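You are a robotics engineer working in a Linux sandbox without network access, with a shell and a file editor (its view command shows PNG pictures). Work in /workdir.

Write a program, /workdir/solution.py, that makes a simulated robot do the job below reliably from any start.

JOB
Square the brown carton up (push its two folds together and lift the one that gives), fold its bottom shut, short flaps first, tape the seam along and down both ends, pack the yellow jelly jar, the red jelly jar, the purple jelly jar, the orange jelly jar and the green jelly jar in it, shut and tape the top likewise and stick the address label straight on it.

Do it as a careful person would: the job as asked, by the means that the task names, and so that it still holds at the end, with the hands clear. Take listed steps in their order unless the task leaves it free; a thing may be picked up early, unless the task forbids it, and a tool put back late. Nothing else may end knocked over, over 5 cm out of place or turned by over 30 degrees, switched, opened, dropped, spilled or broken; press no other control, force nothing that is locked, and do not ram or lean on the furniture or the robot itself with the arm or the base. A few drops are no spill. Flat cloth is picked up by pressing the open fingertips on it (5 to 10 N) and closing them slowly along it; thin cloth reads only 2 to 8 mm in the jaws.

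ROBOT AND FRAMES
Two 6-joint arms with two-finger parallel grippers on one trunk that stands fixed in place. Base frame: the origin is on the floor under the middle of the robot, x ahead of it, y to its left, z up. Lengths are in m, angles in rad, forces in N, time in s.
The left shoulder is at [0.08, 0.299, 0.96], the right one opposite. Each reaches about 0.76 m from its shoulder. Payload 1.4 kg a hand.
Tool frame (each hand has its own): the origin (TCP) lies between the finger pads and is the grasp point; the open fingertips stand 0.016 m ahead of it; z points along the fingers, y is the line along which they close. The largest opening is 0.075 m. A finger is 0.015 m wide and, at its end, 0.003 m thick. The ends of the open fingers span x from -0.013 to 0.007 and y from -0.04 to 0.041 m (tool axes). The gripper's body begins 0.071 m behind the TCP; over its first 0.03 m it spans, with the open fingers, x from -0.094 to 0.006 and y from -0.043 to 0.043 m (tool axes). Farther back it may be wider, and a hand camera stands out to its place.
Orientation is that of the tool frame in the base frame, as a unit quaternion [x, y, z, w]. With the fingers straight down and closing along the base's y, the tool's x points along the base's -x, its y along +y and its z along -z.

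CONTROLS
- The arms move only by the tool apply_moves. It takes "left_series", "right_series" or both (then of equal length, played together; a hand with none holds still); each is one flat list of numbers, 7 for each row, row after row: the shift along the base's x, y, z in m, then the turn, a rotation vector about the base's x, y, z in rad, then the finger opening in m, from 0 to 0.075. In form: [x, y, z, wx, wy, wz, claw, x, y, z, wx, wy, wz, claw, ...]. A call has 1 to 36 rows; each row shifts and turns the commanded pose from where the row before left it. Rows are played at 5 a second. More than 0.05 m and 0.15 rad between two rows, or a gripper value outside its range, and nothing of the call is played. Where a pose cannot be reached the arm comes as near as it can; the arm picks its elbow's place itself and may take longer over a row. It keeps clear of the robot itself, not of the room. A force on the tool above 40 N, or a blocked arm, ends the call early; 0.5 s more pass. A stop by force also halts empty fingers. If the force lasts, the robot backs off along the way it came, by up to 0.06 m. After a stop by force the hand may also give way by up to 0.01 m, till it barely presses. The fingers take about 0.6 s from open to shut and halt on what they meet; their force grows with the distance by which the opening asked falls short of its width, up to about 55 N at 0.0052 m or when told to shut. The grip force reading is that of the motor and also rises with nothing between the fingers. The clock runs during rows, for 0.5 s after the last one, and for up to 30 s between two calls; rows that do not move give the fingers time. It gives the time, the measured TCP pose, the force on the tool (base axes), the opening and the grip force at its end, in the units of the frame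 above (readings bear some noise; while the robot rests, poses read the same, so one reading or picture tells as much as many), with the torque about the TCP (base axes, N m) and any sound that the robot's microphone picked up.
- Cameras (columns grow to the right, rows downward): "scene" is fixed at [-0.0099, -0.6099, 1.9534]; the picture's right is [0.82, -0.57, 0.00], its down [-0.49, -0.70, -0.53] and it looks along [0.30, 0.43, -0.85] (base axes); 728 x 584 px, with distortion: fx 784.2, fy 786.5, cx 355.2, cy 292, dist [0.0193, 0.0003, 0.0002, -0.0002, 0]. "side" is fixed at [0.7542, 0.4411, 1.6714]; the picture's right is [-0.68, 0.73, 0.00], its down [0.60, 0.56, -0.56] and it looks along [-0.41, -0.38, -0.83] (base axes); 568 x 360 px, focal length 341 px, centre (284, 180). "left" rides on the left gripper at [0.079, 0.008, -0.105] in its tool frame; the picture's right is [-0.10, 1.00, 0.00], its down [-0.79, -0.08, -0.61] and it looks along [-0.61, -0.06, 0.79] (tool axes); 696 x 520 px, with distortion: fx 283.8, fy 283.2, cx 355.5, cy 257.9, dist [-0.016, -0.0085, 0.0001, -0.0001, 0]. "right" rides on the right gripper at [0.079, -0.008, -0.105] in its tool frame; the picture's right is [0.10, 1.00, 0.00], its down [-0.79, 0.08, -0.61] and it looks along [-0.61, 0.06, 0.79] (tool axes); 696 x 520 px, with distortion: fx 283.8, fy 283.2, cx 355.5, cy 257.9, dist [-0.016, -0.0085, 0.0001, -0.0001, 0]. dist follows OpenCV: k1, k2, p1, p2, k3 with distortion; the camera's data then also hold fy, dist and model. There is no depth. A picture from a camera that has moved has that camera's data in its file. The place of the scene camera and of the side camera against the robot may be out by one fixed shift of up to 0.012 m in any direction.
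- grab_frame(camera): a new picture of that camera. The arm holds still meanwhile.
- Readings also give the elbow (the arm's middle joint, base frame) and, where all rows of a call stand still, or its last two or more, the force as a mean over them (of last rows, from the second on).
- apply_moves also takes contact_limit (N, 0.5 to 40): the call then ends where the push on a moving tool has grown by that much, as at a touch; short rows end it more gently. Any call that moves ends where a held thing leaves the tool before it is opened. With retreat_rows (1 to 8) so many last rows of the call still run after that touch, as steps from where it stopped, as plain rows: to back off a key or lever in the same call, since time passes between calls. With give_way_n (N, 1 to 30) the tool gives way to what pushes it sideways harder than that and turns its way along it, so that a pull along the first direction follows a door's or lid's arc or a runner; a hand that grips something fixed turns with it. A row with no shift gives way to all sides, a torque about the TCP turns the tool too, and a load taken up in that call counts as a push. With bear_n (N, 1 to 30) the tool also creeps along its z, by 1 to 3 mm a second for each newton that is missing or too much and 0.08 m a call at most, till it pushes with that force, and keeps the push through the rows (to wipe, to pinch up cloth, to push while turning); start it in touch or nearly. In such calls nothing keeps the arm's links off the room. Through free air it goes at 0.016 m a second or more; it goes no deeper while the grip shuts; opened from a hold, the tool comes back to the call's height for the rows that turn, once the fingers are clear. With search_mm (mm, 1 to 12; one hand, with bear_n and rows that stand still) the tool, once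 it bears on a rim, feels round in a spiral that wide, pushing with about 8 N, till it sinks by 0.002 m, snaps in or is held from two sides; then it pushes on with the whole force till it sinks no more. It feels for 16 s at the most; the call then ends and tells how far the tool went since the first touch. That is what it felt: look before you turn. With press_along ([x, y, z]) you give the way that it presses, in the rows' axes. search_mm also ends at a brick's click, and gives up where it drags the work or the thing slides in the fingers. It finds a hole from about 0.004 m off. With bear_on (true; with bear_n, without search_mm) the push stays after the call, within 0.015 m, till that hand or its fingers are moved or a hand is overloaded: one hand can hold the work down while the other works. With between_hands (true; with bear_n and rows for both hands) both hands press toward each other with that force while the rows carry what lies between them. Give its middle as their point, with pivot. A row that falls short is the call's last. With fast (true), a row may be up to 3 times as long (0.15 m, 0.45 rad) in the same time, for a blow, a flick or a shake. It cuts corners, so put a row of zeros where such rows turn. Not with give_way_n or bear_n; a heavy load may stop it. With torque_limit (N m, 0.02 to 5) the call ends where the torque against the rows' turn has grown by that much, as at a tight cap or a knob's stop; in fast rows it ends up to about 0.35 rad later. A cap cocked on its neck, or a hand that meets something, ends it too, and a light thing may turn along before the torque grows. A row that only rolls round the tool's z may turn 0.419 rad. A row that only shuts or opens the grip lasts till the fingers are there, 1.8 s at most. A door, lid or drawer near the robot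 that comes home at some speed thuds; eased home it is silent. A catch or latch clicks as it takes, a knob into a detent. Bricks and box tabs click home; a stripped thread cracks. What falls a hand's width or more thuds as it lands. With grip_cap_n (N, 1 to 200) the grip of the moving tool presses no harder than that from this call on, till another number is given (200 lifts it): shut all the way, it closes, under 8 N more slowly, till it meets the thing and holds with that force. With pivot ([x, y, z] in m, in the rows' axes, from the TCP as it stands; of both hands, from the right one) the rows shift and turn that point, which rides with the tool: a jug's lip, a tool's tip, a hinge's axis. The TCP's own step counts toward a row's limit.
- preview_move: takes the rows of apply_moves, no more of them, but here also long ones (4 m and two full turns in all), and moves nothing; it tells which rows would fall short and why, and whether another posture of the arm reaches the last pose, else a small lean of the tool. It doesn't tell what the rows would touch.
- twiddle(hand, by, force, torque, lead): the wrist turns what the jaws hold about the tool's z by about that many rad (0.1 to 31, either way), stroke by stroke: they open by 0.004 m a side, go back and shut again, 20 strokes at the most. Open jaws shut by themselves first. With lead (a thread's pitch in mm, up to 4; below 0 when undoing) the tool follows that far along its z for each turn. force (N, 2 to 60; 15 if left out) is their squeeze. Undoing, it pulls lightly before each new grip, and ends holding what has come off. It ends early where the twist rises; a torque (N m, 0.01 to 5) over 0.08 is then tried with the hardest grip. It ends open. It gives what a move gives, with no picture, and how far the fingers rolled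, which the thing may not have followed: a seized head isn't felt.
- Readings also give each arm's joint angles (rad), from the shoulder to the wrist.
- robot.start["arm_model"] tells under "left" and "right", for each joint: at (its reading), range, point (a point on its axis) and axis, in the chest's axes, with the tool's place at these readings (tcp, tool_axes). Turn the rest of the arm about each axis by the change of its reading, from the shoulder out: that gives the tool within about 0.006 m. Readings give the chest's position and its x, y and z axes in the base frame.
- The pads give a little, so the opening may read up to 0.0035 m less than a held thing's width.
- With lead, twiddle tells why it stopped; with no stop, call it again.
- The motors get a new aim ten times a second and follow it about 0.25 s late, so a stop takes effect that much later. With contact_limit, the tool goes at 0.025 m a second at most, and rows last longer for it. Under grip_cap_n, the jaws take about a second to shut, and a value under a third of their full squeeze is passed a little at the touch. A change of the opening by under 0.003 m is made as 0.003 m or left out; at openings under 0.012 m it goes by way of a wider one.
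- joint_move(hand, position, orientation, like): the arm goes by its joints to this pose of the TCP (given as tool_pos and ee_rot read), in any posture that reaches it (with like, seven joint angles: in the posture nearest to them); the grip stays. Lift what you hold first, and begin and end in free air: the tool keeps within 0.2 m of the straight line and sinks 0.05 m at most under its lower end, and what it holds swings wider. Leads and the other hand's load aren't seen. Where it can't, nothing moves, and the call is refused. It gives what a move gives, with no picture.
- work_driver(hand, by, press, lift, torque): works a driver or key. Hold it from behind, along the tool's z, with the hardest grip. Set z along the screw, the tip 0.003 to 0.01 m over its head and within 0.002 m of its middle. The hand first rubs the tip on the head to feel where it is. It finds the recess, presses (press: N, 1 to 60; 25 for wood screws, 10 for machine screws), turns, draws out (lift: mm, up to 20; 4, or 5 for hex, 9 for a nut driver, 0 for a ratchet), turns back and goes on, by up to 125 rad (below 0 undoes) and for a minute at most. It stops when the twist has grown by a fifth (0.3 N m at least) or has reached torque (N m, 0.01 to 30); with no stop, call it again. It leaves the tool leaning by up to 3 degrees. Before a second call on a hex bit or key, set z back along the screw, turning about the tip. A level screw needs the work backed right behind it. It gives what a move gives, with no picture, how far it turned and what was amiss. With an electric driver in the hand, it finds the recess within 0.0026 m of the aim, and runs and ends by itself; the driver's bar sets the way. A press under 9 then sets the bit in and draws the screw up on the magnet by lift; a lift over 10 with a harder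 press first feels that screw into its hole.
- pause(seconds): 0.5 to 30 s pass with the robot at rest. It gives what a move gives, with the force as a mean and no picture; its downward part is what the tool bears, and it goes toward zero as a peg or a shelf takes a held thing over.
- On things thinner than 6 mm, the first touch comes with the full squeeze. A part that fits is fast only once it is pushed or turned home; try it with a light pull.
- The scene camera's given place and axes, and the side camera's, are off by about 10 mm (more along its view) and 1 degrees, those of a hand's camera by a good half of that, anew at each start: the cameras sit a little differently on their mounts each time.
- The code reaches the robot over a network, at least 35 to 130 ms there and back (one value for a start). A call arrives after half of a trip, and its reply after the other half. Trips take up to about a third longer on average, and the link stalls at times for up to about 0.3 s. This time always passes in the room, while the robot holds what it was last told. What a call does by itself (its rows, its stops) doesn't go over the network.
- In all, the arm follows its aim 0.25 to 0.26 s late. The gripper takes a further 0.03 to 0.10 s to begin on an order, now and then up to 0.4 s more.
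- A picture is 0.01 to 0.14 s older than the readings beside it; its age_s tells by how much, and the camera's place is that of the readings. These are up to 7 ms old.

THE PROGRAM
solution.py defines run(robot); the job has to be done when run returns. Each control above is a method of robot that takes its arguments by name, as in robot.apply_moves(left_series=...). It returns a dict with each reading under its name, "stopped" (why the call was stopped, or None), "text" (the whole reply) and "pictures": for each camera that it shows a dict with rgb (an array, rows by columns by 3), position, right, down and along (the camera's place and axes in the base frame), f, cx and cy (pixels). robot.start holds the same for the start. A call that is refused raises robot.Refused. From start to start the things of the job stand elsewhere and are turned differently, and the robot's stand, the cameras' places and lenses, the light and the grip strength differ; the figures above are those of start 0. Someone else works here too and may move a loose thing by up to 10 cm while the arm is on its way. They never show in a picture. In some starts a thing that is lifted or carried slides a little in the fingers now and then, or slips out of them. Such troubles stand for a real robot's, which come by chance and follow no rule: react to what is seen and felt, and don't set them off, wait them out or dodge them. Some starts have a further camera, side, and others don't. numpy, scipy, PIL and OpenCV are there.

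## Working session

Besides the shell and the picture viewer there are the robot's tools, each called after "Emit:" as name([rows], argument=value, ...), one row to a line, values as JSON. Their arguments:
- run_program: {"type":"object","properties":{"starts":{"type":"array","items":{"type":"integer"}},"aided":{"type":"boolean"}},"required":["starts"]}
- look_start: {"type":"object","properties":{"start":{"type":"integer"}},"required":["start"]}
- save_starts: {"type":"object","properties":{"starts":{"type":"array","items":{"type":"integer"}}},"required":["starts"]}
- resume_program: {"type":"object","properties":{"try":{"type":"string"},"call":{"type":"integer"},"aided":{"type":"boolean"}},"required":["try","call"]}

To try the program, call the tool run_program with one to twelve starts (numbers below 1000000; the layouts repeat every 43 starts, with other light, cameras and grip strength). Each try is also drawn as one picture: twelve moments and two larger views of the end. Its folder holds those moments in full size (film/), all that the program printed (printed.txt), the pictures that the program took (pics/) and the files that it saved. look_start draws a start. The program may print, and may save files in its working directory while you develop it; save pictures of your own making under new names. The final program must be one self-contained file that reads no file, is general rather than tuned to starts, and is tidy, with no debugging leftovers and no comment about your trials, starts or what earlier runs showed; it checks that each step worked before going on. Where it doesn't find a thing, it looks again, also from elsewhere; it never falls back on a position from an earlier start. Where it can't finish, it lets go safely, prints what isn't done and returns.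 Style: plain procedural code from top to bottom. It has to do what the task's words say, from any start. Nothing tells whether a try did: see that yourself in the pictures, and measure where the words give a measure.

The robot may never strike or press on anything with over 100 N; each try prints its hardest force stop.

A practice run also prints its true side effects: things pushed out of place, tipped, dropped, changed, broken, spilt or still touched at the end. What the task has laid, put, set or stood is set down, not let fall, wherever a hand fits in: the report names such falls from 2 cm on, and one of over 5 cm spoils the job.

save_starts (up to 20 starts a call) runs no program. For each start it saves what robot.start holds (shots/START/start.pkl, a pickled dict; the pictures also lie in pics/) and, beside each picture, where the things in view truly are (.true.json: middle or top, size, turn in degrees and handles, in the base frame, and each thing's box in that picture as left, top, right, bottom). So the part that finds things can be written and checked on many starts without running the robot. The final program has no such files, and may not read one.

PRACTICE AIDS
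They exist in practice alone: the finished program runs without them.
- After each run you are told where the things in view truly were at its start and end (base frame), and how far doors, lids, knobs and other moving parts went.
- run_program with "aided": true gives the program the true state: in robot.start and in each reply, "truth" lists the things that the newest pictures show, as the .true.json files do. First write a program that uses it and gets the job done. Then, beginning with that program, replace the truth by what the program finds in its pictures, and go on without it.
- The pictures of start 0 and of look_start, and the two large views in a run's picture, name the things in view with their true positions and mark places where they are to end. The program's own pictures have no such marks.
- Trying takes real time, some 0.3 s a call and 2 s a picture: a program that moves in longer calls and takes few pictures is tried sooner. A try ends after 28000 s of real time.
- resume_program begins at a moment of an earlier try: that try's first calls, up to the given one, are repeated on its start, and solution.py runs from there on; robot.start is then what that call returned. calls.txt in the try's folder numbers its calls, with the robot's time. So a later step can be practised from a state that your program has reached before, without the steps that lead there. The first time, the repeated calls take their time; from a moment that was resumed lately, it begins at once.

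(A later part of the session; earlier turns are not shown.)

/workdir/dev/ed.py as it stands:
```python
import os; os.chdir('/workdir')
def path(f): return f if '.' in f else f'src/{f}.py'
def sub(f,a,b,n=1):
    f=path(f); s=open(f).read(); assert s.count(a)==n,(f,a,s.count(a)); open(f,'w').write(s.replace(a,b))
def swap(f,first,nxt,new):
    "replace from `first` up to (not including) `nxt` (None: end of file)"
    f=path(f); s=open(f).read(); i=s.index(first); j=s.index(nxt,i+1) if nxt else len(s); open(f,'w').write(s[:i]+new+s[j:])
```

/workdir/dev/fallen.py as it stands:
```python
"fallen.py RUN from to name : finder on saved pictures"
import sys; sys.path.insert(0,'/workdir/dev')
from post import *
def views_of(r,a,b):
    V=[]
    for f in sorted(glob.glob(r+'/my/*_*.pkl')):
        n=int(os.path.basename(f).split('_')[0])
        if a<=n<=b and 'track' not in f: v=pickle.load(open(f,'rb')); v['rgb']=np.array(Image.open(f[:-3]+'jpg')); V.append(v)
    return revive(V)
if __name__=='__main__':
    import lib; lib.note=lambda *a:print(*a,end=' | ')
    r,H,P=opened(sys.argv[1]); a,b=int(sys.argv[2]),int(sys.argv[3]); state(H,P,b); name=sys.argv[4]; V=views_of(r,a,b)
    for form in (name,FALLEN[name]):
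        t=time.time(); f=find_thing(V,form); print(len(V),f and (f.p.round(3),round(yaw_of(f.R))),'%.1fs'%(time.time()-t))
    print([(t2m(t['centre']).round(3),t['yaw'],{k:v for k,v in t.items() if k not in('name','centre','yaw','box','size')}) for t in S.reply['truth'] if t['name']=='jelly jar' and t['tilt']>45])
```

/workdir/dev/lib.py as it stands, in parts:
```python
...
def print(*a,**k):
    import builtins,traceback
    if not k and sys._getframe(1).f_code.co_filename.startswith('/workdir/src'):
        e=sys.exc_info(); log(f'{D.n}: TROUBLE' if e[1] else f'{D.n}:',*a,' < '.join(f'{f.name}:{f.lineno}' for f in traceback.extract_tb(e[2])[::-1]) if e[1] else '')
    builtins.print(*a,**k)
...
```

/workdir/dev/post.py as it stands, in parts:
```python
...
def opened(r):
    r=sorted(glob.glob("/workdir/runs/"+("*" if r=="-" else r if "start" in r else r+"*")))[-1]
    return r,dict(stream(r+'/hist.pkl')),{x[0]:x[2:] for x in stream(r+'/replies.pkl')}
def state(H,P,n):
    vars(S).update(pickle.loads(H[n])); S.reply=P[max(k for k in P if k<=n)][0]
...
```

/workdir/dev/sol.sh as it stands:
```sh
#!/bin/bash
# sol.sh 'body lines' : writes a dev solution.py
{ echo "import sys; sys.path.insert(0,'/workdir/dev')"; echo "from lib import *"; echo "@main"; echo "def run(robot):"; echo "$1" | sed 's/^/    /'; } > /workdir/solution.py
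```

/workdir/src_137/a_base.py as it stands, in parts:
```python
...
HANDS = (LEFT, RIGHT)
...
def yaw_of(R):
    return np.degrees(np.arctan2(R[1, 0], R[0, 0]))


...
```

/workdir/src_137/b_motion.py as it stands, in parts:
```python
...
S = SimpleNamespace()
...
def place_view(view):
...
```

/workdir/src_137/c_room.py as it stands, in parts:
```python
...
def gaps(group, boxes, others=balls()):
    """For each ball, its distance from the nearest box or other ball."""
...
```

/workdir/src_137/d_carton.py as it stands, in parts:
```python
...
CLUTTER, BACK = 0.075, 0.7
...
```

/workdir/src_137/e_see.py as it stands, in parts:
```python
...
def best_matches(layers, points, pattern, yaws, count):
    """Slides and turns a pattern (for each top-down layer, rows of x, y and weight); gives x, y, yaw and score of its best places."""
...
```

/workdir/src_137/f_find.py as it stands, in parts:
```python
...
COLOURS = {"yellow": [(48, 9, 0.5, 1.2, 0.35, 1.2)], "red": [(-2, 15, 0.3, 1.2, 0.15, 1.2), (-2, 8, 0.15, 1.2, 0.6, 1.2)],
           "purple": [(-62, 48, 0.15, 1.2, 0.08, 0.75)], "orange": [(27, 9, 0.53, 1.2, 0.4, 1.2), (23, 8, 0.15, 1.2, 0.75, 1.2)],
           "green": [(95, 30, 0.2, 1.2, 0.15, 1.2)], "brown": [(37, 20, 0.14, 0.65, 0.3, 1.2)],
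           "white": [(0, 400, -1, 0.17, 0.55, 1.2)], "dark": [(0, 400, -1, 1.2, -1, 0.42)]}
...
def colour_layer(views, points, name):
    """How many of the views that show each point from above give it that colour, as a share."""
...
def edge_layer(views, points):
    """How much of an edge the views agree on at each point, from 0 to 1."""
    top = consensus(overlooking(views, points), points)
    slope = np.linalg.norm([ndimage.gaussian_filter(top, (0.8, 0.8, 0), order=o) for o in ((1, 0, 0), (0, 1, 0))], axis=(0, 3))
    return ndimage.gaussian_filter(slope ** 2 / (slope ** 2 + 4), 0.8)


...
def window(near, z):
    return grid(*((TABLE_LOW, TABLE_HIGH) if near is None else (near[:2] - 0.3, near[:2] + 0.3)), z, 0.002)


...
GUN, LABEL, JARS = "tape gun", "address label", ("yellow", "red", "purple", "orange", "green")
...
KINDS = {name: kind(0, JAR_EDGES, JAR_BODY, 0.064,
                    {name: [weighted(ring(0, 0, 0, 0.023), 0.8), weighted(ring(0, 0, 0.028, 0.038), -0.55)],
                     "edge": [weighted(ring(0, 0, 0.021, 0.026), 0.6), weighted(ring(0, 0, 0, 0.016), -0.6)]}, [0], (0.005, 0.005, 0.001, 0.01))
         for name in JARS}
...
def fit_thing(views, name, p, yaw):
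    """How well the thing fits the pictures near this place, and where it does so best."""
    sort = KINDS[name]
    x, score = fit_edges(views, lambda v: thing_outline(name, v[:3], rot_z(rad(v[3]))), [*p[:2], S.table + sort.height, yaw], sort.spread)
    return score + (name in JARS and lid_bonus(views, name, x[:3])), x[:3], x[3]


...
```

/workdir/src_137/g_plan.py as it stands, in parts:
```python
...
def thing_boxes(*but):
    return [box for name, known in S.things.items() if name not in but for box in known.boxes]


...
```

View /workdir/v/m.png

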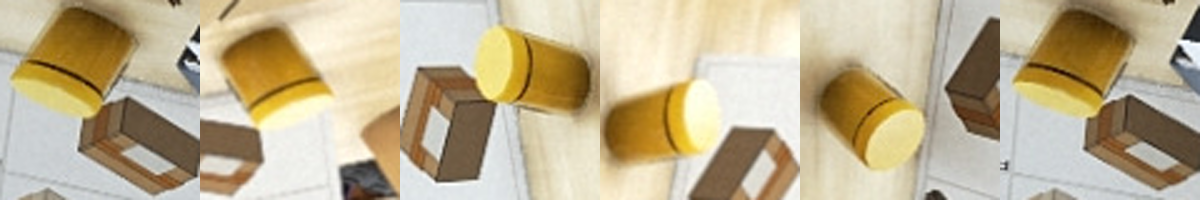

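```bash
cd /workdir && cat > /tmp/e2.py <<'EOF'
import sys; sys.path.insert(0,'dev')
from ed import sub
sub('f_find', '''def find_thing(views, name, last=None):
    """The thing where it stands on the table, or None; glare may hide its colour, so its last place is tried by its edges too."""
    sort, near = KINDS[name], last and last.p
    points = window(near, S.table + sort.layer)
    layers = [colour_layer(views, points, what) if what in COLOURS else edge_layer(views, points) for what in sort.patterns]
    vacant = gaps(np.dstack([points[..., :2], points[..., 2] * 0 + S.table + 0.03, points[..., 2] * 0]), thing_boxes(name)) > 0.004
    pattern = [np.vstack(rows) for rows in sort.patterns.values()]
    peaks = best_matches([layer * vacant * (points[..., 0] < BACK + 0.05) for layer in layers], points, pattern, sort.yaws, 30)

    def fit(p, yaw, rough):
        score, p, yaw = fit_thing(views, name, p, yaw)
        return score + 0.5 * (rough - 0.4), p, yaw, rough

    fits = [fit(peak[:2], *peak[2:]) for peak in peaks[:5]] + ([fit(last.p, yaw_of(last.R), 0.6 if name in JARS else 0.35)] if last else [])
    if not last and max(f[0] for f in fits) < 0.7:
        fits += [fit(peak[:2], *peak[2:]) for peak in peaks[5:]]
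''', '''def likely_places(views, name, near, height):
    """Where the thing's colours show best at that height over the table."""
    sort, points = KINDS[name], window(near, S.table + height)
    layers = [colour_layer(views, points, what) if what in COLOURS else edge_layer(views, points) for what in sort.patterns]
    vacant = gaps(np.dstack([points[..., :2], points[..., 2] * 0 + S.table + 0.03, points[..., 2] * 0]), thing_boxes(name)) > 0.004
    pattern = [np.vstack(rows) for rows in sort.patterns.values()]
    return best_matches([layer * vacant * (points[..., 0] < BACK + 0.05) for layer in layers], points, pattern, sort.yaws, 30)


def find_thing(views, name, last=None):
    """The thing where it stands on the table, or None; glare may hide its top's colour, so its side and its last place are tried too."""
    def fit(p, yaw, rough):
        score, p, yaw = fit_thing(views, name, p, yaw)
        return score + 0.5 * (rough - 0.4), p, yaw, rough

    sort = KINDS[name]
    peaks = likely_places(views, name, last and last.p, sort.layer)
    fits = [fit(peak[:2], *peak[2:]) for peak in peaks[:5]] + ([fit(last.p, yaw_of(last.R), 0.6 if name in JARS else 0.35)] if last else [])
    if not last and max(f[0] for f in fits) < 0.7:
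        fits += [fit(peak[:2], *peak[2:]) for peak in [*peaks[5:], *likely_places(views, name, None, sort.layer / 2)[:8]]]
''')
EOF
python3 /tmp/e2.py; cat > /tmp/y.py <<'EOF'
import sys; sys.path.insert(0,'/workdir/dev')
from fallen import *
import lib; lib.note=lambda *a:print(*a,end=' | ')
r,H,P=opened('137_start243'); state(H,P,100)
V=[place_view(v) for v in views_of(r,0,40) if v['hand'] in HANDS]
print(likely_places(V,'yellow',None,0.032)[:5].round(3))
f=find_thing(V,'yellow'); print(f and (f.p,f.score))
EOF
python3 /tmp/y.py; dev/sol.sh "job(robot)"; timeout 500 python3 dev/dry.py 2>&1 | tail -5
```

```text
[[ 0.654 -0.458  0.     0.477]
 [ 0.66  -0.006  0.     0.476]
 [ 0.476 -0.436  0.     0.405]
 [ 0.376 -0.442  0.     0.398]
 [ 0.42  -0.44   0.     0.312]]
yellow 0.75 0.48 | (array([ 0.664, -0.008,  0.735]), np.float64(0.7494571723048613))
end 0 905
travel.l[r0.04 ] travel.r[r0.04 ] together.l[r0.11 ] together.r[r0.04 R-0 ] stand_up.r[r0.10 ] fold.r[r0.04 ] close.l[O-17 B-15] turn_far_flap.r[r0.04 ] let_go_of_flap.r[r0.11 ] let_go_of_flap.l[r0.10 ] close.r[r0.12 O-17 B-15] roll.r[O-5 ] roll.l[O-5 ] lift_off.l[r0.14 ] hand_over.r[O-17 ] hand_over.l[O-17 ] set_down.r[B-14] take_jar.l[r0.14 ] pack_jar.l[r0.04 ] set_down.l[B-14] take_jar.r[r0.04 ] pack_jar.r[r0.04 ] take_label.l[B-3]
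```

```bash
cd /workdir && ls runs | awk -F'_start' '$1>=128{printf "%s:%s(%d) ", $1,$2,$2%43}'; echo; cp -r src src_138; cat logs.sh
```

```text
129:53(10) 129:56(13) 129:61(18) 129:65(22) 129:68(25) 129:69(26) 129:70(27) 129:71(28) 129:73(30) 129:74(31) 129:75(32) 129:76(33) 130:53(10) 130:56(13) 130:61(18) 130:74(31) 130:75(32) 130:76(33) 130:79(36) 130:80(37) 130:82(39) 130:83(40) 130:84(41) 130:85(42) 133:105(19) 133:109(23) 133:115(29) 133:120(34) 133:121(35) 133:124(38) 133:126(40) 133:86(0) 133:87(1) 133:88(2) 133:89(3) 133:95(9) 134:130(1) 134:133(4) 134:134(5) 134:135(6) 134:136(7) 134:137(8) 134:138(9) 134:140(11) 134:141(12) 134:152(23) 134:158(29) 134:163(34) 135:136(7) 135:140(11) 135:141(12) 135:173(1) 135:186(14) 135:187(15) 135:188(16) 135:189(17) 135:192(20) 135:193(21) 135:194(22) 135:196(24) 136:200(28) 136:201(29) 136:202(30) 136:203(31) 136:204(32) 136:205(33) 136:206(34) 136:207(35) 137:193(21) 137:240(25) 137:241(26) 137:242(27) 137:243(28) 137:245(30) 137:246(31) 137:251(36) 137:252(37) 137:254(39) 137:256(41) 137:257(42) 
#!/bin/bash
# logs of all tries of the newest run (or run $1)
P=${1:-$(ls runs | sort -V | tail -1 | cut -d_ -f1)}
for R in $(ls -d /workdir/runs/${P}_* | sort -V); do echo "== $(basename $R)"; grep -v '^/' $R/log.txt | grep -E "${G:-.}" | cut -c1-${W:-200} | tail -${N:-40}; done
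```

Emit:
run_program(starts=[193,246,252,301,303,304,305,306,311,314,319,320], aided=true)

```text
start 193: the program ran to its end; ended at 1460 s after 977 calls; force stops 0; side effects: none; picture: runs/138_start193/film.png
truly, at the start (base frame, m): brown carton middle [0.495, -0.065, 0.742], turned -90.0 degrees; jelly jar middle [0.672, -0.096, 0.772], turned -157.0 degrees; brown carton inside top [0.45, -0.065, 0.818], turned -90.0 degrees; jelly jar middle [0.462, 0.168, 0.772], turned 123.0 degrees; jelly jar middle [0.485, 0.089, 0.772], turned 15.0 degrees; jelly jar middle [0.542, -0.636, 0.772], turned 100.0 degrees; jelly jar middle [0.387, -0.619, 0.772], turned -133.0 degrees; address label middle [0.59, 0.155, 0.815], turned -90.0 degrees; brown carton right bottom flap middle [0.41, -0.25, 0.744], turned to -0.0 degrees (shut 90.0, open 0.0); gift tag box middle [0.62, 0.385, 0.755], turned -82.0 degrees; red tape gun middle [0.539, -0.453, 0.769], turned 5.0 degrees; brown carton back bottom flap middle [0.406, -0.215, 0.751], turned to 0.0 degrees (shut 90.0, open 0.0); brown carton right wall middle [0.495, -0.25, 0.744], turned to 2.0 degrees (shut 90.0, open 0.0)
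truly, at the end (base frame, m): brown carton middle [0.557, -0.128, 0.792], turned -159.0 degrees; jelly jar middle [0.508, -0.113, 0.779], turned -73.0 degrees; brown carton inside top [0.529, -0.056, 0.748], turned -159.0 degrees; jelly jar middle [0.589, -0.015, 0.78], turned -58.0 degrees; jelly jar middle [0.453, -0.069, 0.78], turned 2.0 degrees; jelly jar middle [0.58, -0.083, 0.779], turned 139.0 degrees; jelly jar middle [0.512, -0.019, 0.776], turned 129.0 degrees; address label middle [0.516, -0.036, 0.846], turned -70.0 degrees; brown carton right top flap middle [0.458, -0.083, 0.839], turned to 89.9 degrees (shut 90.0, open 0.0); brown carton right wall middle [0.423, -0.098, 0.792], turned to 88.3 degrees (shut 90.0, open 0.0); brown carton front top flap middle [0.543, -0.092, 0.843], turned to 89.9 degrees (shut 90.0, open 0.0); brown carton back top flap middle [0.511, -0.022, 0.843], turned to 90.2 degrees (shut 90.0, open 0.0); red tape gun middle [0.53, -0.453, 0.769], turned 5.0 degrees; brown carton front bottom flap middle [0.543, -0.092, 0.742], turned to 90.0 degrees (shut 90.0, open 0.0); brown carton back wall middle [0.497, 0.014, 0.792], turned to 91.7 degrees (shut 90.0, open 0.0); brown carton left top flap middle [0.596, -0.031, 0.839], turned to 89.9 degrees (shut 90.0, open 0.0)
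truly, parts that move: brown carton right bottom flap turns from 90 (shut) to 0 (open) degrees: -0 at the start, -0.1 to 105 on the way, 89.7 at the end; brown carton back bottom flap turns from 90 (shut) to 0 (open) degrees: 0 at the start, -14.2 to 90.3 on the way, 90 at the end; brown carton right wall turns from 90 (shut) to 0 (open) degrees: 2 at the start, 2 to 105.2 on the way, 88.3 at the end; brown carton back wall turns from 90 (shut) to 0 (open) degrees: 178 at the start, 74.8 to 178 on the way, 91.7 at the end; brown carton right top flap turns from 90 (shut) to 0 (open) degrees: -0 at the start, -0 to 109.7 on the way, 89.9 at the end; brown carton back top flap turns from 90 (shut) to 0 (open) degrees: 0 at the start, -6.6 to 90.3 on the way, 90.2 at the end; brown carton front bottom flap turns from 90 (shut) to 0 (open) degrees: 0 at the start, -9.4 to 90.3 on the way, 90 at the end; brown carton left bottom flap turns from 90 (shut) to 0 (open) degrees: 0 at the start, 0 to 98.9 on the way, 89.7 at the end

start 246: the program ran to its end; ended at 1573 s after 1052 calls; force stops 0; side effects: none; picture: runs/138_start246/film.png
truly, at the start (base frame, m): brown carton middle [0.475, 0.134, 0.742], turned -62.0 degrees; jelly jar middle [0.388, 0.313, 0.772], turned -133.0 degrees; brown carton inside top [0.436, 0.113, 0.818], turned -62.0 degrees; jelly jar middle [0.505, 0.564, 0.772], turned -158.0 degrees; jelly jar middle [0.455, 0.438, 0.772], turned 78.0 degrees; jelly jar middle [0.414, -0.473, 0.772], turned -64.0 degrees; jelly jar middle [0.571, -0.388, 0.772], turned 41.0 degrees; address label middle [0.609, 0.344, 0.815], turned -70.0 degrees; brown carton front bottom flap middle [0.397, 0.092, 0.742], turned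 to 0.0 degrees (shut 90.0, open 0.0); brown carton back bottom flap middle [0.468, -0.04, 0.751], turned to 0.0 degrees (shut 90.0, open 0.0); brown carton left bottom flap middle [0.384, 0.125, 0.748], turned to 0.0 degrees (shut 90.0, open 0.0); brown carton right bottom flap middle [0.488, -0.069, 0.744], turned to -0.0 degrees (shut 90.0, open 0.0); brown carton back wall middle [0.546, 0.002, 0.751], turned to 178.0 degrees (shut 90.0, open 0.0); brown carton left wall middle [0.459, 0.165, 0.748], turned to 2.0 degrees (shut 90.0, open 0.0); brown carton right wall middle [0.563, -0.029, 0.744], turned to 2.0 degrees (shut 90.0, open 0.0); red tape gun middle [0.52, -0.228, 0.769], turned 3.0 degrees
truly, at the end (base frame, m): brown carton middle [0.525, -0.11, 0.792], turned -163.0 degrees; jelly jar middle [0.569, -0.001, 0.78], turned 63.0 degrees; brown carton inside top [0.503, -0.037, 0.748], turned -163.0 degrees; jelly jar middle [0.424, -0.046, 0.78], turned 99.0 degrees; jelly jar middle [0.498, -0.022, 0.776], turned -104.0 degrees; jelly jar middle [0.476, -0.093, 0.78], turned 56.0 degrees; jelly jar middle [0.549, -0.065, 0.779], turned 66.0 degrees; address label middle [0.606, 0.334, 0.815], turned -65.0 degrees; brown carton right top flap middle [0.43, -0.058, 0.839], turned to 90.0 degrees (shut 90.0, open 0.0); brown carton right wall middle [0.394, -0.07, 0.792], turned to 88.4 degrees (shut 90.0, open 0.0); brown carton front top flap middle [0.514, -0.074, 0.843], turned to 90.1 degrees (shut 90.0, open 0.0); red tape gun middle [0.521, -0.229, 0.769], turned 3.0 degrees; brown carton back wall middle [0.477, 0.035, 0.792], turned to 91.6 degrees (shut 90.0, open 0.0); brown carton back top flap middle [0.488, -0.001, 0.843], turned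 to 90.3 degrees (shut 90.0, open 0.0); brown carton front bottom flap middle [0.514, -0.074, 0.742], turned to 90.0 degrees (shut 90.0, open 0.0); label feeder middle [0.63, 0.345, 0.777], turned -65.0 degrees
truly, parts that move: brown carton front bottom flap turns from 90 (shut) to 0 (open) degrees: 0 at the start, -10.6 to 90.3 on the way, 90 at the end; brown carton back bottom flap turns from 90 (shut) to 0 (open) degrees: 0 at the start, -13.2 to 90.3 on the way, 90 at the end; brown carton left bottom flap turns from 90 (shut) to 0 (open) degrees: 0 at the start, 0 to 94.4 on the way, 89.7 at the end; brown carton right bottom flap turns from 90 (shut) to 0 (open) degrees: -0 at the start, -1.5 to 102.7 on the way, 89.7 at the end; brown carton back wall turns from 90 (shut) to 0 (open) degrees: 178 at the start, 71.8 to 178 on the way, 91.6 at the end; brown carton left wall turns from 90 (shut) to 0 (open) degrees: 2 at the start, 2 to 108.2 on the way, 88.4 at the end; brown carton right wall turns from 90 (shut) to 0 (open) degrees: 2 at the start, 2 to 108.2 on the way, 88.4 at the end; brown carton left top flap turns from 90 (shut) to 0 (open) degrees: 0 at the start, -1.3 to 106.1 on the way, 90 at the end
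pack jar: a move was stopped (stopped in row 5 (left hand): the held thing left the tool; the commanded pose is now the measured one)
stick label: the label stayed on the feeder
stick label: the label stayed on the feeder
stick label: a move was stopped (stopped in row 4 (left hand): the arm was blocked; the commanded pose is now the measured one)
stick label: a move was stopped (stopped in row 4 (left hand): the arm was blocked; the commanded pose is now the measured one)
stick label: the label stayed on the feeder
stick label: a move was stopped (stopped in row 4 (left hand): the arm was blocked; the commanded pose is now the measured one)
stick label: a move was stopped (stopped in row 3 (left hand): the arm was blocked; the commanded pose is now the measured one)

start 252: the program ran to its end; ended at 1307 s after 905 calls; force stops 0; side effects: none; picture: runs/138_start252/film.png
truly, at the start (base frame, m): brown carton middle [0.457, 0.071, 0.742], turned -96.0 degrees; jelly jar middle [0.402, 0.556, 0.772], turned -47.0 degrees; brown carton inside top [0.412, 0.076, 0.818], turned -96.0 degrees; jelly jar middle [0.397, 0.337, 0.772], turned -128.0 degrees; jelly jar middle [0.598, 0.471, 0.772], turned 133.0 degrees; jelly jar middle [0.382, -0.412, 0.772], turned -91.0 degrees; jelly jar middle [0.518, -0.399, 0.772], turned 93.0 degrees; address label middle [0.556, 0.349, 0.815], turned -103.0 degrees; red tape gun middle [0.553, -0.278, 0.769], turned 4.0 degrees; brown carton right bottom flap middle [0.352, -0.104, 0.744], turned to -0.0 degrees (shut 90.0, open 0.0); brown carton right wall middle [0.437, -0.113, 0.744], turned to 2.0 degrees (shut 90.0, open 0.0); brown carton back bottom flap middle [0.352, -0.068, 0.751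], turned to 0.0 degrees (shut 90.0, open 0.0); parcel twine middle [0.66, -0.44, 0.778], turned -90.0 degrees; brown carton back wall middle [0.44, -0.078, 0.751], turned to 178.0 degrees (shut 90.0, open 0.0); brown carton back top flap middle [0.529, -0.087, 0.751], turned to 0.0 degrees (shut 90.0, open 0.0)
truly, at the end (base frame, m): brown carton middle [0.51, -0.108, 0.792], turned -163.0 degrees; jelly jar middle [0.556, 0.002, 0.78], turned 114.0 degrees; brown carton inside top [0.487, -0.035, 0.748], turned -163.0 degrees; jelly jar middle [0.412, -0.044, 0.78], turned -116.0 degrees; jelly jar middle [0.481, -0.018, 0.776], turned 55.0 degrees; jelly jar middle [0.47, -0.086, 0.779], turned 27.0 degrees; address label middle [0.482, -0.006, 0.846], turned -73.0 degrees; brown carton right top flap middle [0.415, -0.057, 0.839], turned to 89.9 degrees (shut 90.0, open 0.0); brown carton right wall middle [0.379, -0.069, 0.792], turned to 88.7 degrees (shut 90.0, open 0.0); brown carton front top flap middle [0.499, -0.072, 0.843], turned to 90.1 degrees (shut 90.0, open 0.0); brown carton back top flap middle [0.473, 0.001, 0.843], turned to 90.2 degrees (shut 90.0, open 0.0); red tape gun middle [0.55, -0.28, 0.769], turned 6.0 degrees; brown carton back wall middle [0.461, 0.037, 0.792], turned to 91.3 degrees (shut 90.0, open 0.0); label feeder middle [0.581, 0.343, 0.777], turned -103.0 degrees; brown carton front bottom flap middle [0.499, -0.072, 0.742], turned to 90.0 degrees (shut 90.0, open 0.0); brown carton left top flap middle [0.556, -0.014, 0.839], turned to 89.9 degrees (shut 90.0, open 0.0)
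truly, parts that move: brown carton right bottom flap turns from 90 (shut) to 0 (open) degrees: -0 at the start, -0.1 to 102.8 on the way, 89.7 at the end; brown carton right wall turns from 90 (shut) to 0 (open) degrees: 2 at the start, 2 to 95.6 on the way, 88.7 at the end; brown carton back bottom flap turns from 90 (shut) to 0 (open) degrees: 0 at the start, -12.8 to 90.3 on the way, 90 at the end; brown carton back wall turns from 90 (shut) to 0 (open) degrees: 178 at the start, 70.2 to 178 on the way, 91.3 at the end; brown carton back top flap turns from 90 (shut) to 0 (open) degrees: 0 at the start, -6.8 to 90.3 on the way, 90.2 at the end; brown carton left bottom flap turns from 90 (shut) to 0 (open) degrees: 0 at the start, 0 to 99.2 on the way, 89.7 at the end; brown carton front bottom flap turns from 90 (shut) to 0 (open) degrees: 0 at the start, -10.4 to 90.3 on the way, 90 at the end; brown carton right top flap turns from 90 (shut) to 0 (open) degrees: -0 at the start, -0 to 108.5 on the way, 89.9 at the end
pack jar: the purple jar cannot be gripped

start 301: the program ran to its end; ended at 1250 s after 838 calls; force stops 0; side effects: none; picture: runs/138_start301/film.png
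truly, at the start (base frame, m): jelly jar middle [0.396, 0.29, 0.772], turned 55.0 degrees; brown carton inside top [0.427, 0.11, 0.818], turned -99.0 degrees; jelly jar middle [0.346, 0.448, 0.772], turned -96.0 degrees; jelly jar middle [0.46, 0.433, 0.772], turned 130.0 degrees; jelly jar middle [0.391, -0.45, 0.772], turned 171.0 degrees; jelly jar middle [0.492, -0.428, 0.772], turned 122.0 degrees; address label middle [0.542, 0.301, 0.815], turned -89.0 degrees; brown carton left bottom flap middle [0.393, 0.151, 0.748], turned to 0.0 degrees (shut 90.0, open 0.0); brown carton front bottom flap middle [0.383, 0.117, 0.742], turned to 0.0 degrees (shut 90.0, open 0.0); brown carton left wall middle [0.477, 0.138, 0.748], turned to 2.0 degrees (shut 90.0, open 0.0); label feeder middle [0.568, 0.302, 0.777], turned -89.0 degrees; brown carton back bottom flap middle [0.36, -0.031, 0.751], turned to 0.0 degrees (shut 90.0, open 0.0); brown carton left top flap middle [0.561, 0.124, 0.748], turned to 0.0 degrees (shut 90.0, open 0.0); brown carton front top flap middle [0.559, 0.089, 0.742], turned to 0.0 degrees (shut 90.0, open 0.0); red tape gun middle [0.499, -0.254, 0.769], turned 5.0 degrees; brown carton back wall middle [0.448, -0.045, 0.751], turned to 178.0 degrees (shut 90.0, open 0.0)
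truly, at the end (base frame, m): brown carton middle [0.513, -0.101, 0.792], turned -159.0 degrees; jelly jar middle [0.547, 0.008, 0.78], turned 165.0 degrees; brown carton inside top [0.485, -0.03, 0.748], turned -159.0 degrees; jelly jar middle [0.411, -0.045, 0.78], turned -103.0 degrees; jelly jar middle [0.48, -0.016, 0.776], turned -46.0 degrees; jelly jar middle [0.464, -0.085, 0.779], turned -62.0 degrees; jelly jar middle [0.537, -0.057, 0.779], turned -163.0 degrees; address label middle [0.471, -0.01, 0.845], turned -69.0 degrees; brown carton right top flap middle [0.414, -0.057, 0.839], turned to 89.9 degrees (shut 90.0, open 0.0); brown carton right wall middle [0.379, -0.071, 0.792], turned to 88.3 degrees (shut 90.0, open 0.0); red tape gun middle [0.5, -0.257, 0.769], turned 6.0 degrees; brown carton front top flap middle [0.499, -0.066, 0.843], turned to 90.0 degrees (shut 90.0, open 0.0); brown carton back wall middle [0.453, 0.04, 0.792], turned to 91.7 degrees (shut 90.0, open 0.0); label feeder middle [0.568, 0.302, 0.777], turned -89.0 degrees; brown carton back top flap middle [0.467, 0.005, 0.843], turned to 90.2 degrees (shut 90.0, open 0.0); brown carton left top flap middle [0.552, -0.005, 0.839], turned to 89.9 degrees (shut 90.0, open 0.0)
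truly, parts that move: brown carton left bottom flap turns from 90 (shut) to 0 (open) degrees: 0 at the start, 0 to 99.8 on the way, 89.7 at the end; brown carton front bottom flap turns from 90 (shut) to 0 (open) degrees: 0 at the start, -9.2 to 90.3 on the way, 90 at the end; brown carton left wall turns from 90 (shut) to 0 (open) degrees: 2 at the start, 2 to 107.9 on the way, 88.3 at the end; brown carton back bottom flap turns from 90 (shut) to 0 (open) degrees: 0 at the start, -14.5 to 90.3 on the way, 90 at the end; brown carton left top flap turns from 90 (shut) to 0 (open) degrees: 0 at the start, -1.3 to 106.1 on the way, 89.9 at the end; brown carton front top flap turns from 90 (shut) to 0 (open) degrees: 0 at the start, -20.7 to 90.3 on the way, 90 at the end; brown carton back wall turns from 90 (shut) to 0 (open) degrees: 178 at the start, 72.1 to 178 on the way, 91.7 at the end; brown carton right bottom flap turns from 90 (shut) to 0 (open) degrees: -0 at the start, -1.3 to 101.3 on the way, 89.7 at the end

start 303: the program ran to its end; ended at 1283 s after 858 calls; force stops 0; side effects: none; picture: runs/138_start303/film.png
truly, at the start (base frame, m): brown carton middle [0.495, 0.085, 0.742], turned -90.0 degrees; jelly jar middle [0.414, 0.472, 0.772], turned -6.0 degrees; brown carton inside top [0.45, 0.085, 0.818], turned -90.0 degrees; jelly jar middle [0.374, 0.347, 0.772], turned 90.0 degrees; jelly jar middle [0.682, 0.167, 0.772], turned -81.0 degrees; jelly jar middle [0.408, -0.485, 0.772], turned -178.0 degrees; jelly jar middle [0.54, -0.455, 0.772], turned 132.0 degrees; address label middle [0.59, 0.305, 0.815], turned -90.0 degrees; brown carton back bottom flap middle [0.406, -0.065, 0.751], turned to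 0.0 degrees (shut 90.0, open 0.0); brown carton right bottom flap middle [0.41, -0.1, 0.744], turned to -0.0 degrees (shut 90.0, open 0.0); brown carton front bottom flap middle [0.406, 0.085, 0.742], turned to 0.0 degrees (shut 90.0, open 0.0); brown carton back wall middle [0.495, -0.065, 0.751], turned to 178.0 degrees (shut 90.0, open 0.0); brown carton left bottom flap middle [0.41, 0.12, 0.748], turned to 0.0 degrees (shut 90.0, open 0.0); brown carton right wall middle [0.495, -0.1, 0.744], turned to 2.0 degrees (shut 90.0, open 0.0); brown carton left wall middle [0.495, 0.12, 0.748], turned to 2.0 degrees (shut 90.0, open 0.0); brown carton back top flap middle [0.584, -0.065, 0.751], turned to 0.0 degrees (shut 90.0, open 0.0)
truly, at the end (base frame, m): brown carton middle [0.518, -0.105, 0.792], turned -162.0 degrees; jelly jar middle [0.56, 0.005, 0.78], turned 168.0 degrees; brown carton inside top [0.495, -0.032, 0.748], turned -162.0 degrees; jelly jar middle [0.419, -0.043, 0.78], turned 98.0 degrees; jelly jar middle [0.491, -0.015, 0.776], turned 110.0 degrees; jelly jar middle [0.546, -0.061, 0.779], turned 169.0 degrees; address label middle [0.484, -0.008, 0.846], turned -73.0 degrees; brown carton right top flap middle [0.423, -0.054, 0.839], turned to 89.9 degrees (shut 90.0, open 0.0); brown carton right wall middle [0.387, -0.066, 0.792], turned to 89.1 degrees (shut 90.0, open 0.0); brown carton front top flap middle [0.506, -0.069, 0.843], turned to 89.8 degrees (shut 90.0, open 0.0); red tape gun middle [0.532, -0.303, 0.769], turned 6.0 degrees; brown carton back wall middle [0.47, 0.041, 0.792], turned to 90.9 degrees (shut 90.0, open 0.0); brown carton back top flap middle [0.481, 0.005, 0.843], turned to 90.2 degrees (shut 90.0, open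 0.0); brown carton front bottom flap middle [0.506, -0.069, 0.742], turned to 90.0 degrees (shut 90.0, open 0.0); label feeder middle [0.616, 0.305, 0.777], turned -90.0 degrees; brown carton left top flap middle [0.564, -0.01, 0.839], turned to 89.9 degrees (shut 90.0, open 0.0)
truly, parts that move: brown carton back bottom flap turns from 90 (shut) to 0 (open) degrees: 0 at the start, -10.8 to 90.3 on the way, 90 at the end; brown carton right bottom flap turns from 90 (shut) to 0 (open) degrees: -0 at the start, -0.7 to 106.3 on the way, 89.7 at the end; brown carton front bottom flap turns from 90 (shut) to 0 (open) degrees: 0 at the start, -10.6 to 90.3 on the way, 90 at the end; brown carton back wall turns from 90 (shut) to 0 (open) degrees: 178 at the start, 70.7 to 178 on the way, 90.9 at the end; brown carton left bottom flap turns from 90 (shut) to 0 (open) degrees: 0 at the start, 0 to 98.5 on the way, 89.7 at the end; brown carton right wall turns from 90 (shut) to 0 (open) degrees: 2 at the start, 2 to 94.2 on the way, 89.1 at the end; brown carton left wall turns from 90 (shut) to 0 (open) degrees: 2 at the start, 2 to 109.3 on the way, 89.1 at the end; brown carton back top flap turns from 90 (shut) to 0 (open) degrees: 0 at the start, -4.6 to 90.3 on the way, 90.2 at the end

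start 304: the program ran to its end; ended at 1311 s after 847 calls; force stops 0; side effects: none; picture: runs/138_start304/film.png
truly, at the start (base frame, m): brown carton middle [0.495, 0.035, 0.742], turned -90.0 degrees; jelly jar middle [0.468, 0.208, 0.772], turned 140.0 degrees; brown carton inside top [0.45, 0.035, 0.818], turned -90.0 degrees; jelly jar middle [0.554, 0.397, 0.772], turned -69.0 degrees; jelly jar middle [0.424, 0.398, 0.772], turned 12.0 degrees; jelly jar middle [0.407, -0.493, 0.772], turned 92.0 degrees; jelly jar middle [0.571, -0.491, 0.772], turned 111.0 degrees; address label middle [0.59, 0.255, 0.815], turned -90.0 degrees; red tape gun middle [0.539, -0.353, 0.769], turned 5.0 degrees; brown carton right bottom flap middle [0.41, -0.15, 0.744], turned to -0.0 degrees (shut 90.0, open 0.0); brown carton back bottom flap middle [0.406, -0.115, 0.751], turned to 0.0 degrees (shut 90.0, open 0.0)
truly, at the end (base frame, m): brown carton middle [0.517, -0.13, 0.792], turned -159.0 degrees; jelly jar middle [0.552, -0.02, 0.78], turned 14.0 degrees; brown carton inside top [0.49, -0.058, 0.748], turned -159.0 degrees; jelly jar middle [0.467, -0.11, 0.779], turned -139.0 degrees; jelly jar middle [0.54, -0.083, 0.779], turned -10.0 degrees; address label middle [0.475, -0.037, 0.845], turned -69.0 degrees; brown carton right top flap middle [0.419, -0.084, 0.839], turned to 89.9 degrees (shut 90.0, open 0.0); brown carton right wall middle [0.383, -0.098, 0.792], turned to 88.2 degrees (shut 90.0, open 0.0); brown carton front top flap middle [0.504, -0.094, 0.843], turned to 90.0 degrees (shut 90.0, open 0.0); brown carton back top flap middle [0.472, -0.023, 0.843], turned to 90.2 degrees (shut 90.0, open 0.0);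 red tape gun middle [0.536, -0.355, 0.769], turned 5.0 degrees; brown carton back wall middle [0.459, 0.013, 0.792], turned to 91.8 degrees (shut 90.0, open 0.0); brown carton front bottom flap middle [0.504, -0.094, 0.742], turned to 90.0 degrees (shut 90.0, open 0.0); label feeder middle [0.616, 0.255, 0.777], turned -90.0 degrees; brown carton left top flap middle [0.557, -0.033, 0.839], turned to 89.9 degrees (shut 90.0, open 0.0); brown carton back bottom flap middle [0.472, -0.023, 0.742], turned to 90.0 degrees (shut 90.0, open 0.0)
truly, parts that move: brown carton right bottom flap turns from 90 (shut) to 0 (open) degrees: -0 at the start, -0 to 103.3 on the way, 89.7 at the end; brown carton back bottom flap turns from 90 (shut) to 0 (open) degrees: 0 at the start, -15.1 to 90.3 on the way, 90 at the end; brown carton right wall turns from 90 (shut) to 0 (open) degrees: 2 at the start, 2 to 94.7 on the way, 88.2 at the end; brown carton back wall turns from 90 (shut) to 0 (open) degrees: 178 at the start, 72.2 to 178 on the way, 91.8 at the end; brown carton left bottom flap turns from 90 (shut) to 0 (open) degrees: 0 at the start, 0 to 97.4 on the way, 89.7 at the end; brown carton right top flap turns from 90 (shut) to 0 (open) degrees: -0 at the start, -0 to 109.7 on the way, 89.9 at the end; brown carton front bottom flap turns from 90 (shut) to 0 (open) degrees: 0 at the start, -10.5 to 90.3 on the way, 90 at the end; brown carton left wall turns from 90 (shut) to 0 (open) degrees: 2 at the start, 2 to 107.8 on the way, 88.2 at the end

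start 305: the program ran to its end; ended at 1020 s after 680 calls; force stops 0; side effects: jelly jar was let fall 5 cm into its place; picture: runs/138_start305/film.png
truly, at the start (base frame, m): brown carton middle [0.416, 0.067, 0.742], turned -65.0 degrees; jelly jar middle [0.46, 0.36, 0.772], turned 28.0 degrees; brown carton inside top [0.376, 0.047, 0.818], turned -65.0 degrees; jelly jar middle [0.375, 0.329, 0.772], turned -161.0 degrees; jelly jar middle [0.466, 0.452, 0.772], turned -132.0 degrees; jelly jar middle [0.463, -0.444, 0.772], turned 30.0 degrees; jelly jar middle [0.35, -0.408, 0.772], turned 159.0 degrees; address label middle [0.58, 0.339, 0.815], turned -92.0 degrees; parcel twine middle [0.61, -0.44, 0.778], turned -90.0 degrees; red tape gun middle [0.536, -0.251, 0.769], turned 9.0 degrees; brown carton right bottom flap middle [0.418, -0.137, 0.744], turned to -0.0 degrees (shut 90.0, open 0.0); brown carton back bottom flap middle [0.4, -0.107, 0.751], turned to 0.0 degrees (shut 90.0, open 0.0); gift tag box middle [0.57, 0.585, 0.755], turned -82.0 degrees
truly, at the end (base frame, m): brown carton middle [0.485, -0.021, 0.792], turned -119.0 degrees; jelly jar middle [0.485, 0.363, 0.765], turned -4.0 degrees; brown carton inside top [0.418, 0.017, 0.748], turned -119.0 degrees; jelly jar middle [0.375, 0.329, 0.772], turned -161.0 degrees; jelly jar middle [0.466, 0.452, 0.772], turned -132.0 degrees; jelly jar middle [0.463, -0.444, 0.772], turned 30.0 degrees; jelly jar middle [0.35, -0.408, 0.772], turned 159.0 degrees; address label middle [0.58, 0.339, 0.815], turned -92.0 degrees; brown carton right top flap middle [0.362, -0.083, 0.877], turned to 0.7 degrees (shut 90.0, open 0.0); brown carton back top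 flap middle [0.348, 0.049, 0.881], turned to 0.6 degrees (shut 90.0, open 0.0); brown carton left top flap middle [0.471, 0.112, 0.877], turned to -0.7 degrees (shut 90.0, open 0.0); brown carton right wall middle [0.362, -0.083, 0.792], turned to 87.7 degrees (shut 90.0, open 0.0); brown carton back wall middle [0.348, 0.049, 0.792], turned to 92.3 degrees (shut 90.0, open 0.0); brown carton left wall middle [0.471, 0.112, 0.792], turned to 87.7 degrees (shut 90.0, open 0.0); brown carton front top flap middle [0.487, -0.022, 0.881], turned to -4.5 degrees (shut 90.0, open 0.0); brown carton left bottom flap middle [0.454, 0.078, 0.746], turned to 89.9 degrees (shut 90.0, open 0.0)
truly, parts that move: brown carton right bottom flap turns from 90 (shut) to 0 (open) degrees: -0 at the start, -1.6 to 103.3 on the way, 89.9 at the end; brown carton back bottom flap turns from 90 (shut) to 0 (open) degrees: 0 at the start, -12.5 to 90.3 on the way, 90.1 at the end; brown carton left wall turns from 90 (shut) to 0 (open) degrees: 2 at the start, 2 to 110.9 on the way, 87.7 at the end; brown carton left top flap turns from 90 (shut) to 0 (open) degrees: 0 at the start, -0.7 to 0 on the way, -0.7 at the end; brown carton front top flap turns from 90 (shut) to 0 (open) degrees: 0 at the start, -20.7 to 3 on the way, -4.5 at the end; brown carton left bottom flap turns from 90 (shut) to 0 (open) degrees: 0 at the start, 0 to 97.3 on the way, 89.9 at the end; brown carton front bottom flap turns from 90 (shut) to 0 (open) degrees: 0 at the start, -10.2 to 90.3 on the way, 90.2 at the end; brown carton back wall turns from 90 (shut) to 0 (open) degrees: 178 at the start, 69.1 to 178 on the way, 92.3 at the end
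pack jar: the yellow jar cannot be gripped
pack jar: a move was stopped (stopped in row 5 (left hand): the held thing left the tool; the commanded pose is now the measured one)
pack jar: the yellow jar has fallen over where it cannot be gripped
pack jar: the yellow jar has fallen over where it cannot be gripped
pack jar: the yellow jar has fallen over where it cannot be gripped
pack jar: the yellow jar has fallen over where it cannot be gripped
pack jar: the yellow jar has fallen over where it cannot be gripped

start 306: the program ran to its end; ended at 1306 s after 885 calls; force stops 0; side effects: none; picture: runs/138_start306/film.png
truly, at the start (base frame, m): brown carton middle [0.475, 0.031, 0.743], turned -111.0 degrees; jelly jar middle [0.492, 0.316, 0.772], turned 178.0 degrees; brown carton inside top [0.433, 0.047, 0.82], turned -111.0 degrees; jelly jar middle [0.385, 0.391, 0.772], turned -88.0 degrees; jelly jar middle [0.496, 0.416, 0.772], turned -75.0 degrees; jelly jar middle [0.439, -0.452, 0.772], turned 23.0 degrees; jelly jar middle [0.527, -0.472, 0.772], turned 128.0 degrees; address label middle [0.641, 0.354, 0.815], turned -88.0 degrees; brown carton right wall middle [0.41, -0.142, 0.744], turned to 2.0 degrees (shut 90.0, open 0.0); brown carton right bottom flap middle [0.33, -0.112, 0.744], turned to -0.0 degrees (shut 90.0, open 0.0); brown carton right top flap middle [0.489, -0.172, 0.745], turned to 0.3 degrees (shut 90.0, open 0.0); brown carton back wall middle [0.422, -0.109, 0.751], turned to 178.0 degrees (shut 90.0, open 0.0); red tape gun middle [0.553, -0.226, 0.769], turned 19.0 degrees; brown carton back bottom flap middle [0.339, -0.078, 0.751], turned to 0.0 degrees (shut 90.0, open 0.0); parcel twine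 middle [0.66, -0.44, 0.778], turned -90.0 degrees; brown carton back top flap middle [0.505, -0.14, 0.751], turned to 0.2 degrees (shut 90.0, open 0.0)
truly, at the end (base frame, m): brown carton middle [0.514, -0.108, 0.792], turned -162.0 degrees; jelly jar middle [0.553, 0.001, 0.78], turned 79.0 degrees; brown carton inside top [0.49, -0.035, 0.748], turned -162.0 degrees; jelly jar middle [0.41, -0.045, 0.78], turned -81.0 degrees; jelly jar middle [0.485, -0.02, 0.776], turned 115.0 degrees; jelly jar middle [0.464, -0.091, 0.78], turned 144.0 degrees; jelly jar middle [0.531, -0.067, 0.779], turned -178.0 degrees; address label middle [0.48, -0.012, 0.845], turned -74.0 degrees; brown carton right top flap middle [0.418, -0.058, 0.839], turned to 89.9 degrees (shut 90.0, open 0.0); brown carton right wall middle [0.382, -0.07, 0.792], turned to 88.3 degrees (shut 90.0, open 0.0); brown carton front top flap middle [0.502, -0.072, 0.843], turned to 89.8 degrees (shut 90.0, open 0.0); brown carton back top flap middle [0.474, 0.0, 0.843], turned to 90.2 degrees (shut 90.0, open 0.0); brown carton back wall middle [0.462, 0.037, 0.792], turned to 91.7 degrees (shut 90.0, open 0.0); brown carton front bottom flap middle [0.502, -0.072, 0.742], turned to 90.0 degrees (shut 90.0, open 0.0); red tape gun middle [0.568, -0.178, 0.769], turned -2.0 degrees; brown carton left top flap middle [0.558, -0.014, 0.839], turned to 89.9 degrees (shut 90.0, open 0.0)
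truly, parts that move: brown carton right wall turns from 90 (shut) to 0 (open) degrees: 2 at the start, 2 to 91.5 on the way, 88.3 at the end; brown carton right bottom flap turns from 90 (shut) to 0 (open) degrees: -0 at the start, -1.5 to 107.6 on the way, 89.7 at the end; brown carton right top flap turns from 90 (shut) to 0 (open) degrees: 0.3 at the start, -0.1 to 109.7 on the way, 89.9 at the end; brown carton back wall turns from 90 (shut) to 0 (open) degrees: 178 at the start, 71.9 to 178 on the way, 91.7 at the end; brown carton back bottom flap turns from 90 (shut) to 0 (open) degrees: 0 at the start, -14 to 90.3 on the way, 90 at the end; brown carton back top flap turns from 90 (shut) to 0 (open) degrees: 0.2 at the start, -7.9 to 90.3 on the way, 90.2 at the end; brown carton left bottom flap turns from 90 (shut) to 0 (open) degrees: 0 at the start, 0 to 95.6 on the way, 89.7 at the end; brown carton front bottom flap turns from 90 (shut) to 0 (open) degrees: 0 at the start, -9.3 to 90.3 on the way, 90 at the end

start 311: the program ran to its end; ended at 1370 s after 919 calls; force stops 0; side effects: none; picture: runs/138_start311/film.png
truly, at the start (base frame, m): brown carton middle [0.465, 0.047, 0.742], turned -96.0 degrees; jelly jar middle [0.398, 0.305, 0.772], turned -22.0 degrees; brown carton inside top [0.421, 0.052, 0.818], turned -96.0 degrees; jelly jar middle [0.511, 0.502, 0.772], turned 117.0 degrees; jelly jar middle [0.392, 0.499, 0.772], turned -81.0 degrees; jelly jar middle [0.561, -0.433, 0.772], turned -18.0 degrees; jelly jar middle [0.432, -0.482, 0.772], turned -1.0 degrees; address label middle [0.584, 0.342, 0.815], turned -86.0 degrees; brown carton back bottom flap middle [0.362, -0.093, 0.751], turned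 to 0.0 degrees (shut 90.0, open 0.0); brown carton right bottom flap middle [0.362, -0.129, 0.744], turned to -0.0 degrees (shut 90.0, open 0.0); brown carton front bottom flap middle [0.377, 0.056, 0.742], turned to 0.0 degrees (shut 90.0, open 0.0); brown carton back wall middle [0.45, -0.102, 0.751], turned to 178.0 degrees (shut 90.0, open 0.0); brown carton left bottom flap middle [0.384, 0.091, 0.748], turned to 0.0 degrees (shut 90.0, open 0.0); brown carton left wall middle [0.469, 0.082, 0.748], turned to 2.0 degrees (shut 90.0, open 0.0); brown carton back top flap middle [0.539, -0.111, 0.751], turned to 0.0 degrees (shut 90.0, open 0.0); brown carton front top flap middle [0.553, 0.038, 0.742], turned to 0.0 degrees (shut 90.0, open 0.0)
truly, at the end (base frame, m): brown carton middle [0.518, -0.124, 0.792], turned -164.0 degrees; jelly jar middle [0.563, -0.015, 0.78], turned 172.0 degrees; brown carton inside top [0.498, -0.05, 0.748], turned -164.0 degrees; jelly jar middle [0.423, -0.054, 0.78], turned 34.0 degrees; jelly jar middle [0.49, -0.034, 0.776], turned 81.0 degrees; jelly jar middle [0.469, -0.104, 0.78], turned -2.0 degrees; jelly jar middle [0.545, -0.081, 0.779], turned 131.0 degrees; address label middle [0.486, -0.021, 0.845], turned -74.0 degrees; brown carton right top flap middle [0.425, -0.07, 0.839], turned to 89.9 degrees (shut 90.0, open 0.0); brown carton right wall middle [0.389, -0.081, 0.792], turned to 88.7 degrees (shut 90.0, open 0.0); brown carton front top flap middle [0.508, -0.088, 0.843], turned to 89.9 degrees (shut 90.0, open 0.0); brown carton back wall middle [0.474, 0.023, 0.792], turned to 91.3 degrees (shut 90.0, open 0.0); brown carton back top flap middle [0.484, -0.014, 0.843], turned to 90.2 degrees (shut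 90.0, open 0.0); red tape gun middle [0.555, -0.27, 0.769], turned -4.0 degrees; label feeder middle [0.61, 0.343, 0.777], turned -86.0 degrees; brown carton left top flap middle [0.568, -0.032, 0.839], turned to 89.9 degrees (shut 90.0, open 0.0)
truly, parts that move: brown carton back bottom flap turns from 90 (shut) to 0 (open) degrees: 0 at the start, -15.7 to 90.3 on the way, 90 at the end; brown carton right bottom flap turns from 90 (shut) to 0 (open) degrees: -0 at the start, -1.5 to 103.1 on the way, 89.7 at the end; brown carton front bottom flap turns from 90 (shut) to 0 (open) degrees: 0 at the start, -8.9 to 90.3 on the way, 90 at the end; brown carton back wall turns from 90 (shut) to 0 (open) degrees: 178 at the start, 70.8 to 178 on the way, 91.3 at the end; brown carton left bottom flap turns from 90 (shut) to 0 (open) degrees: 0 at the start, 0 to 94.2 on the way, 89.7 at the end; brown carton left wall turns from 90 (shut) to 0 (open) degrees: 2 at the start, 2 to 109.2 on the way, 88.7 at the end; brown carton back top flap turns from 90 (shut) to 0 (open) degrees: 0 at the start, -7.3 to 90.3 on the way, 90.2 at the end; brown carton front top flap turns from 90 (shut) to 0 (open) degrees: 0 at the start, -13.3 to 90.3 on the way, 89.9 at the end
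shut and tape: a move was stopped (stopped in row 5 (right hand): the held thing left the tool; the commanded pose is now the measured one)

start 314: the program ran to its end; ended at 1424 s after 959 calls; force stops 0; side effects: none; picture: runs/138_start314/film.png
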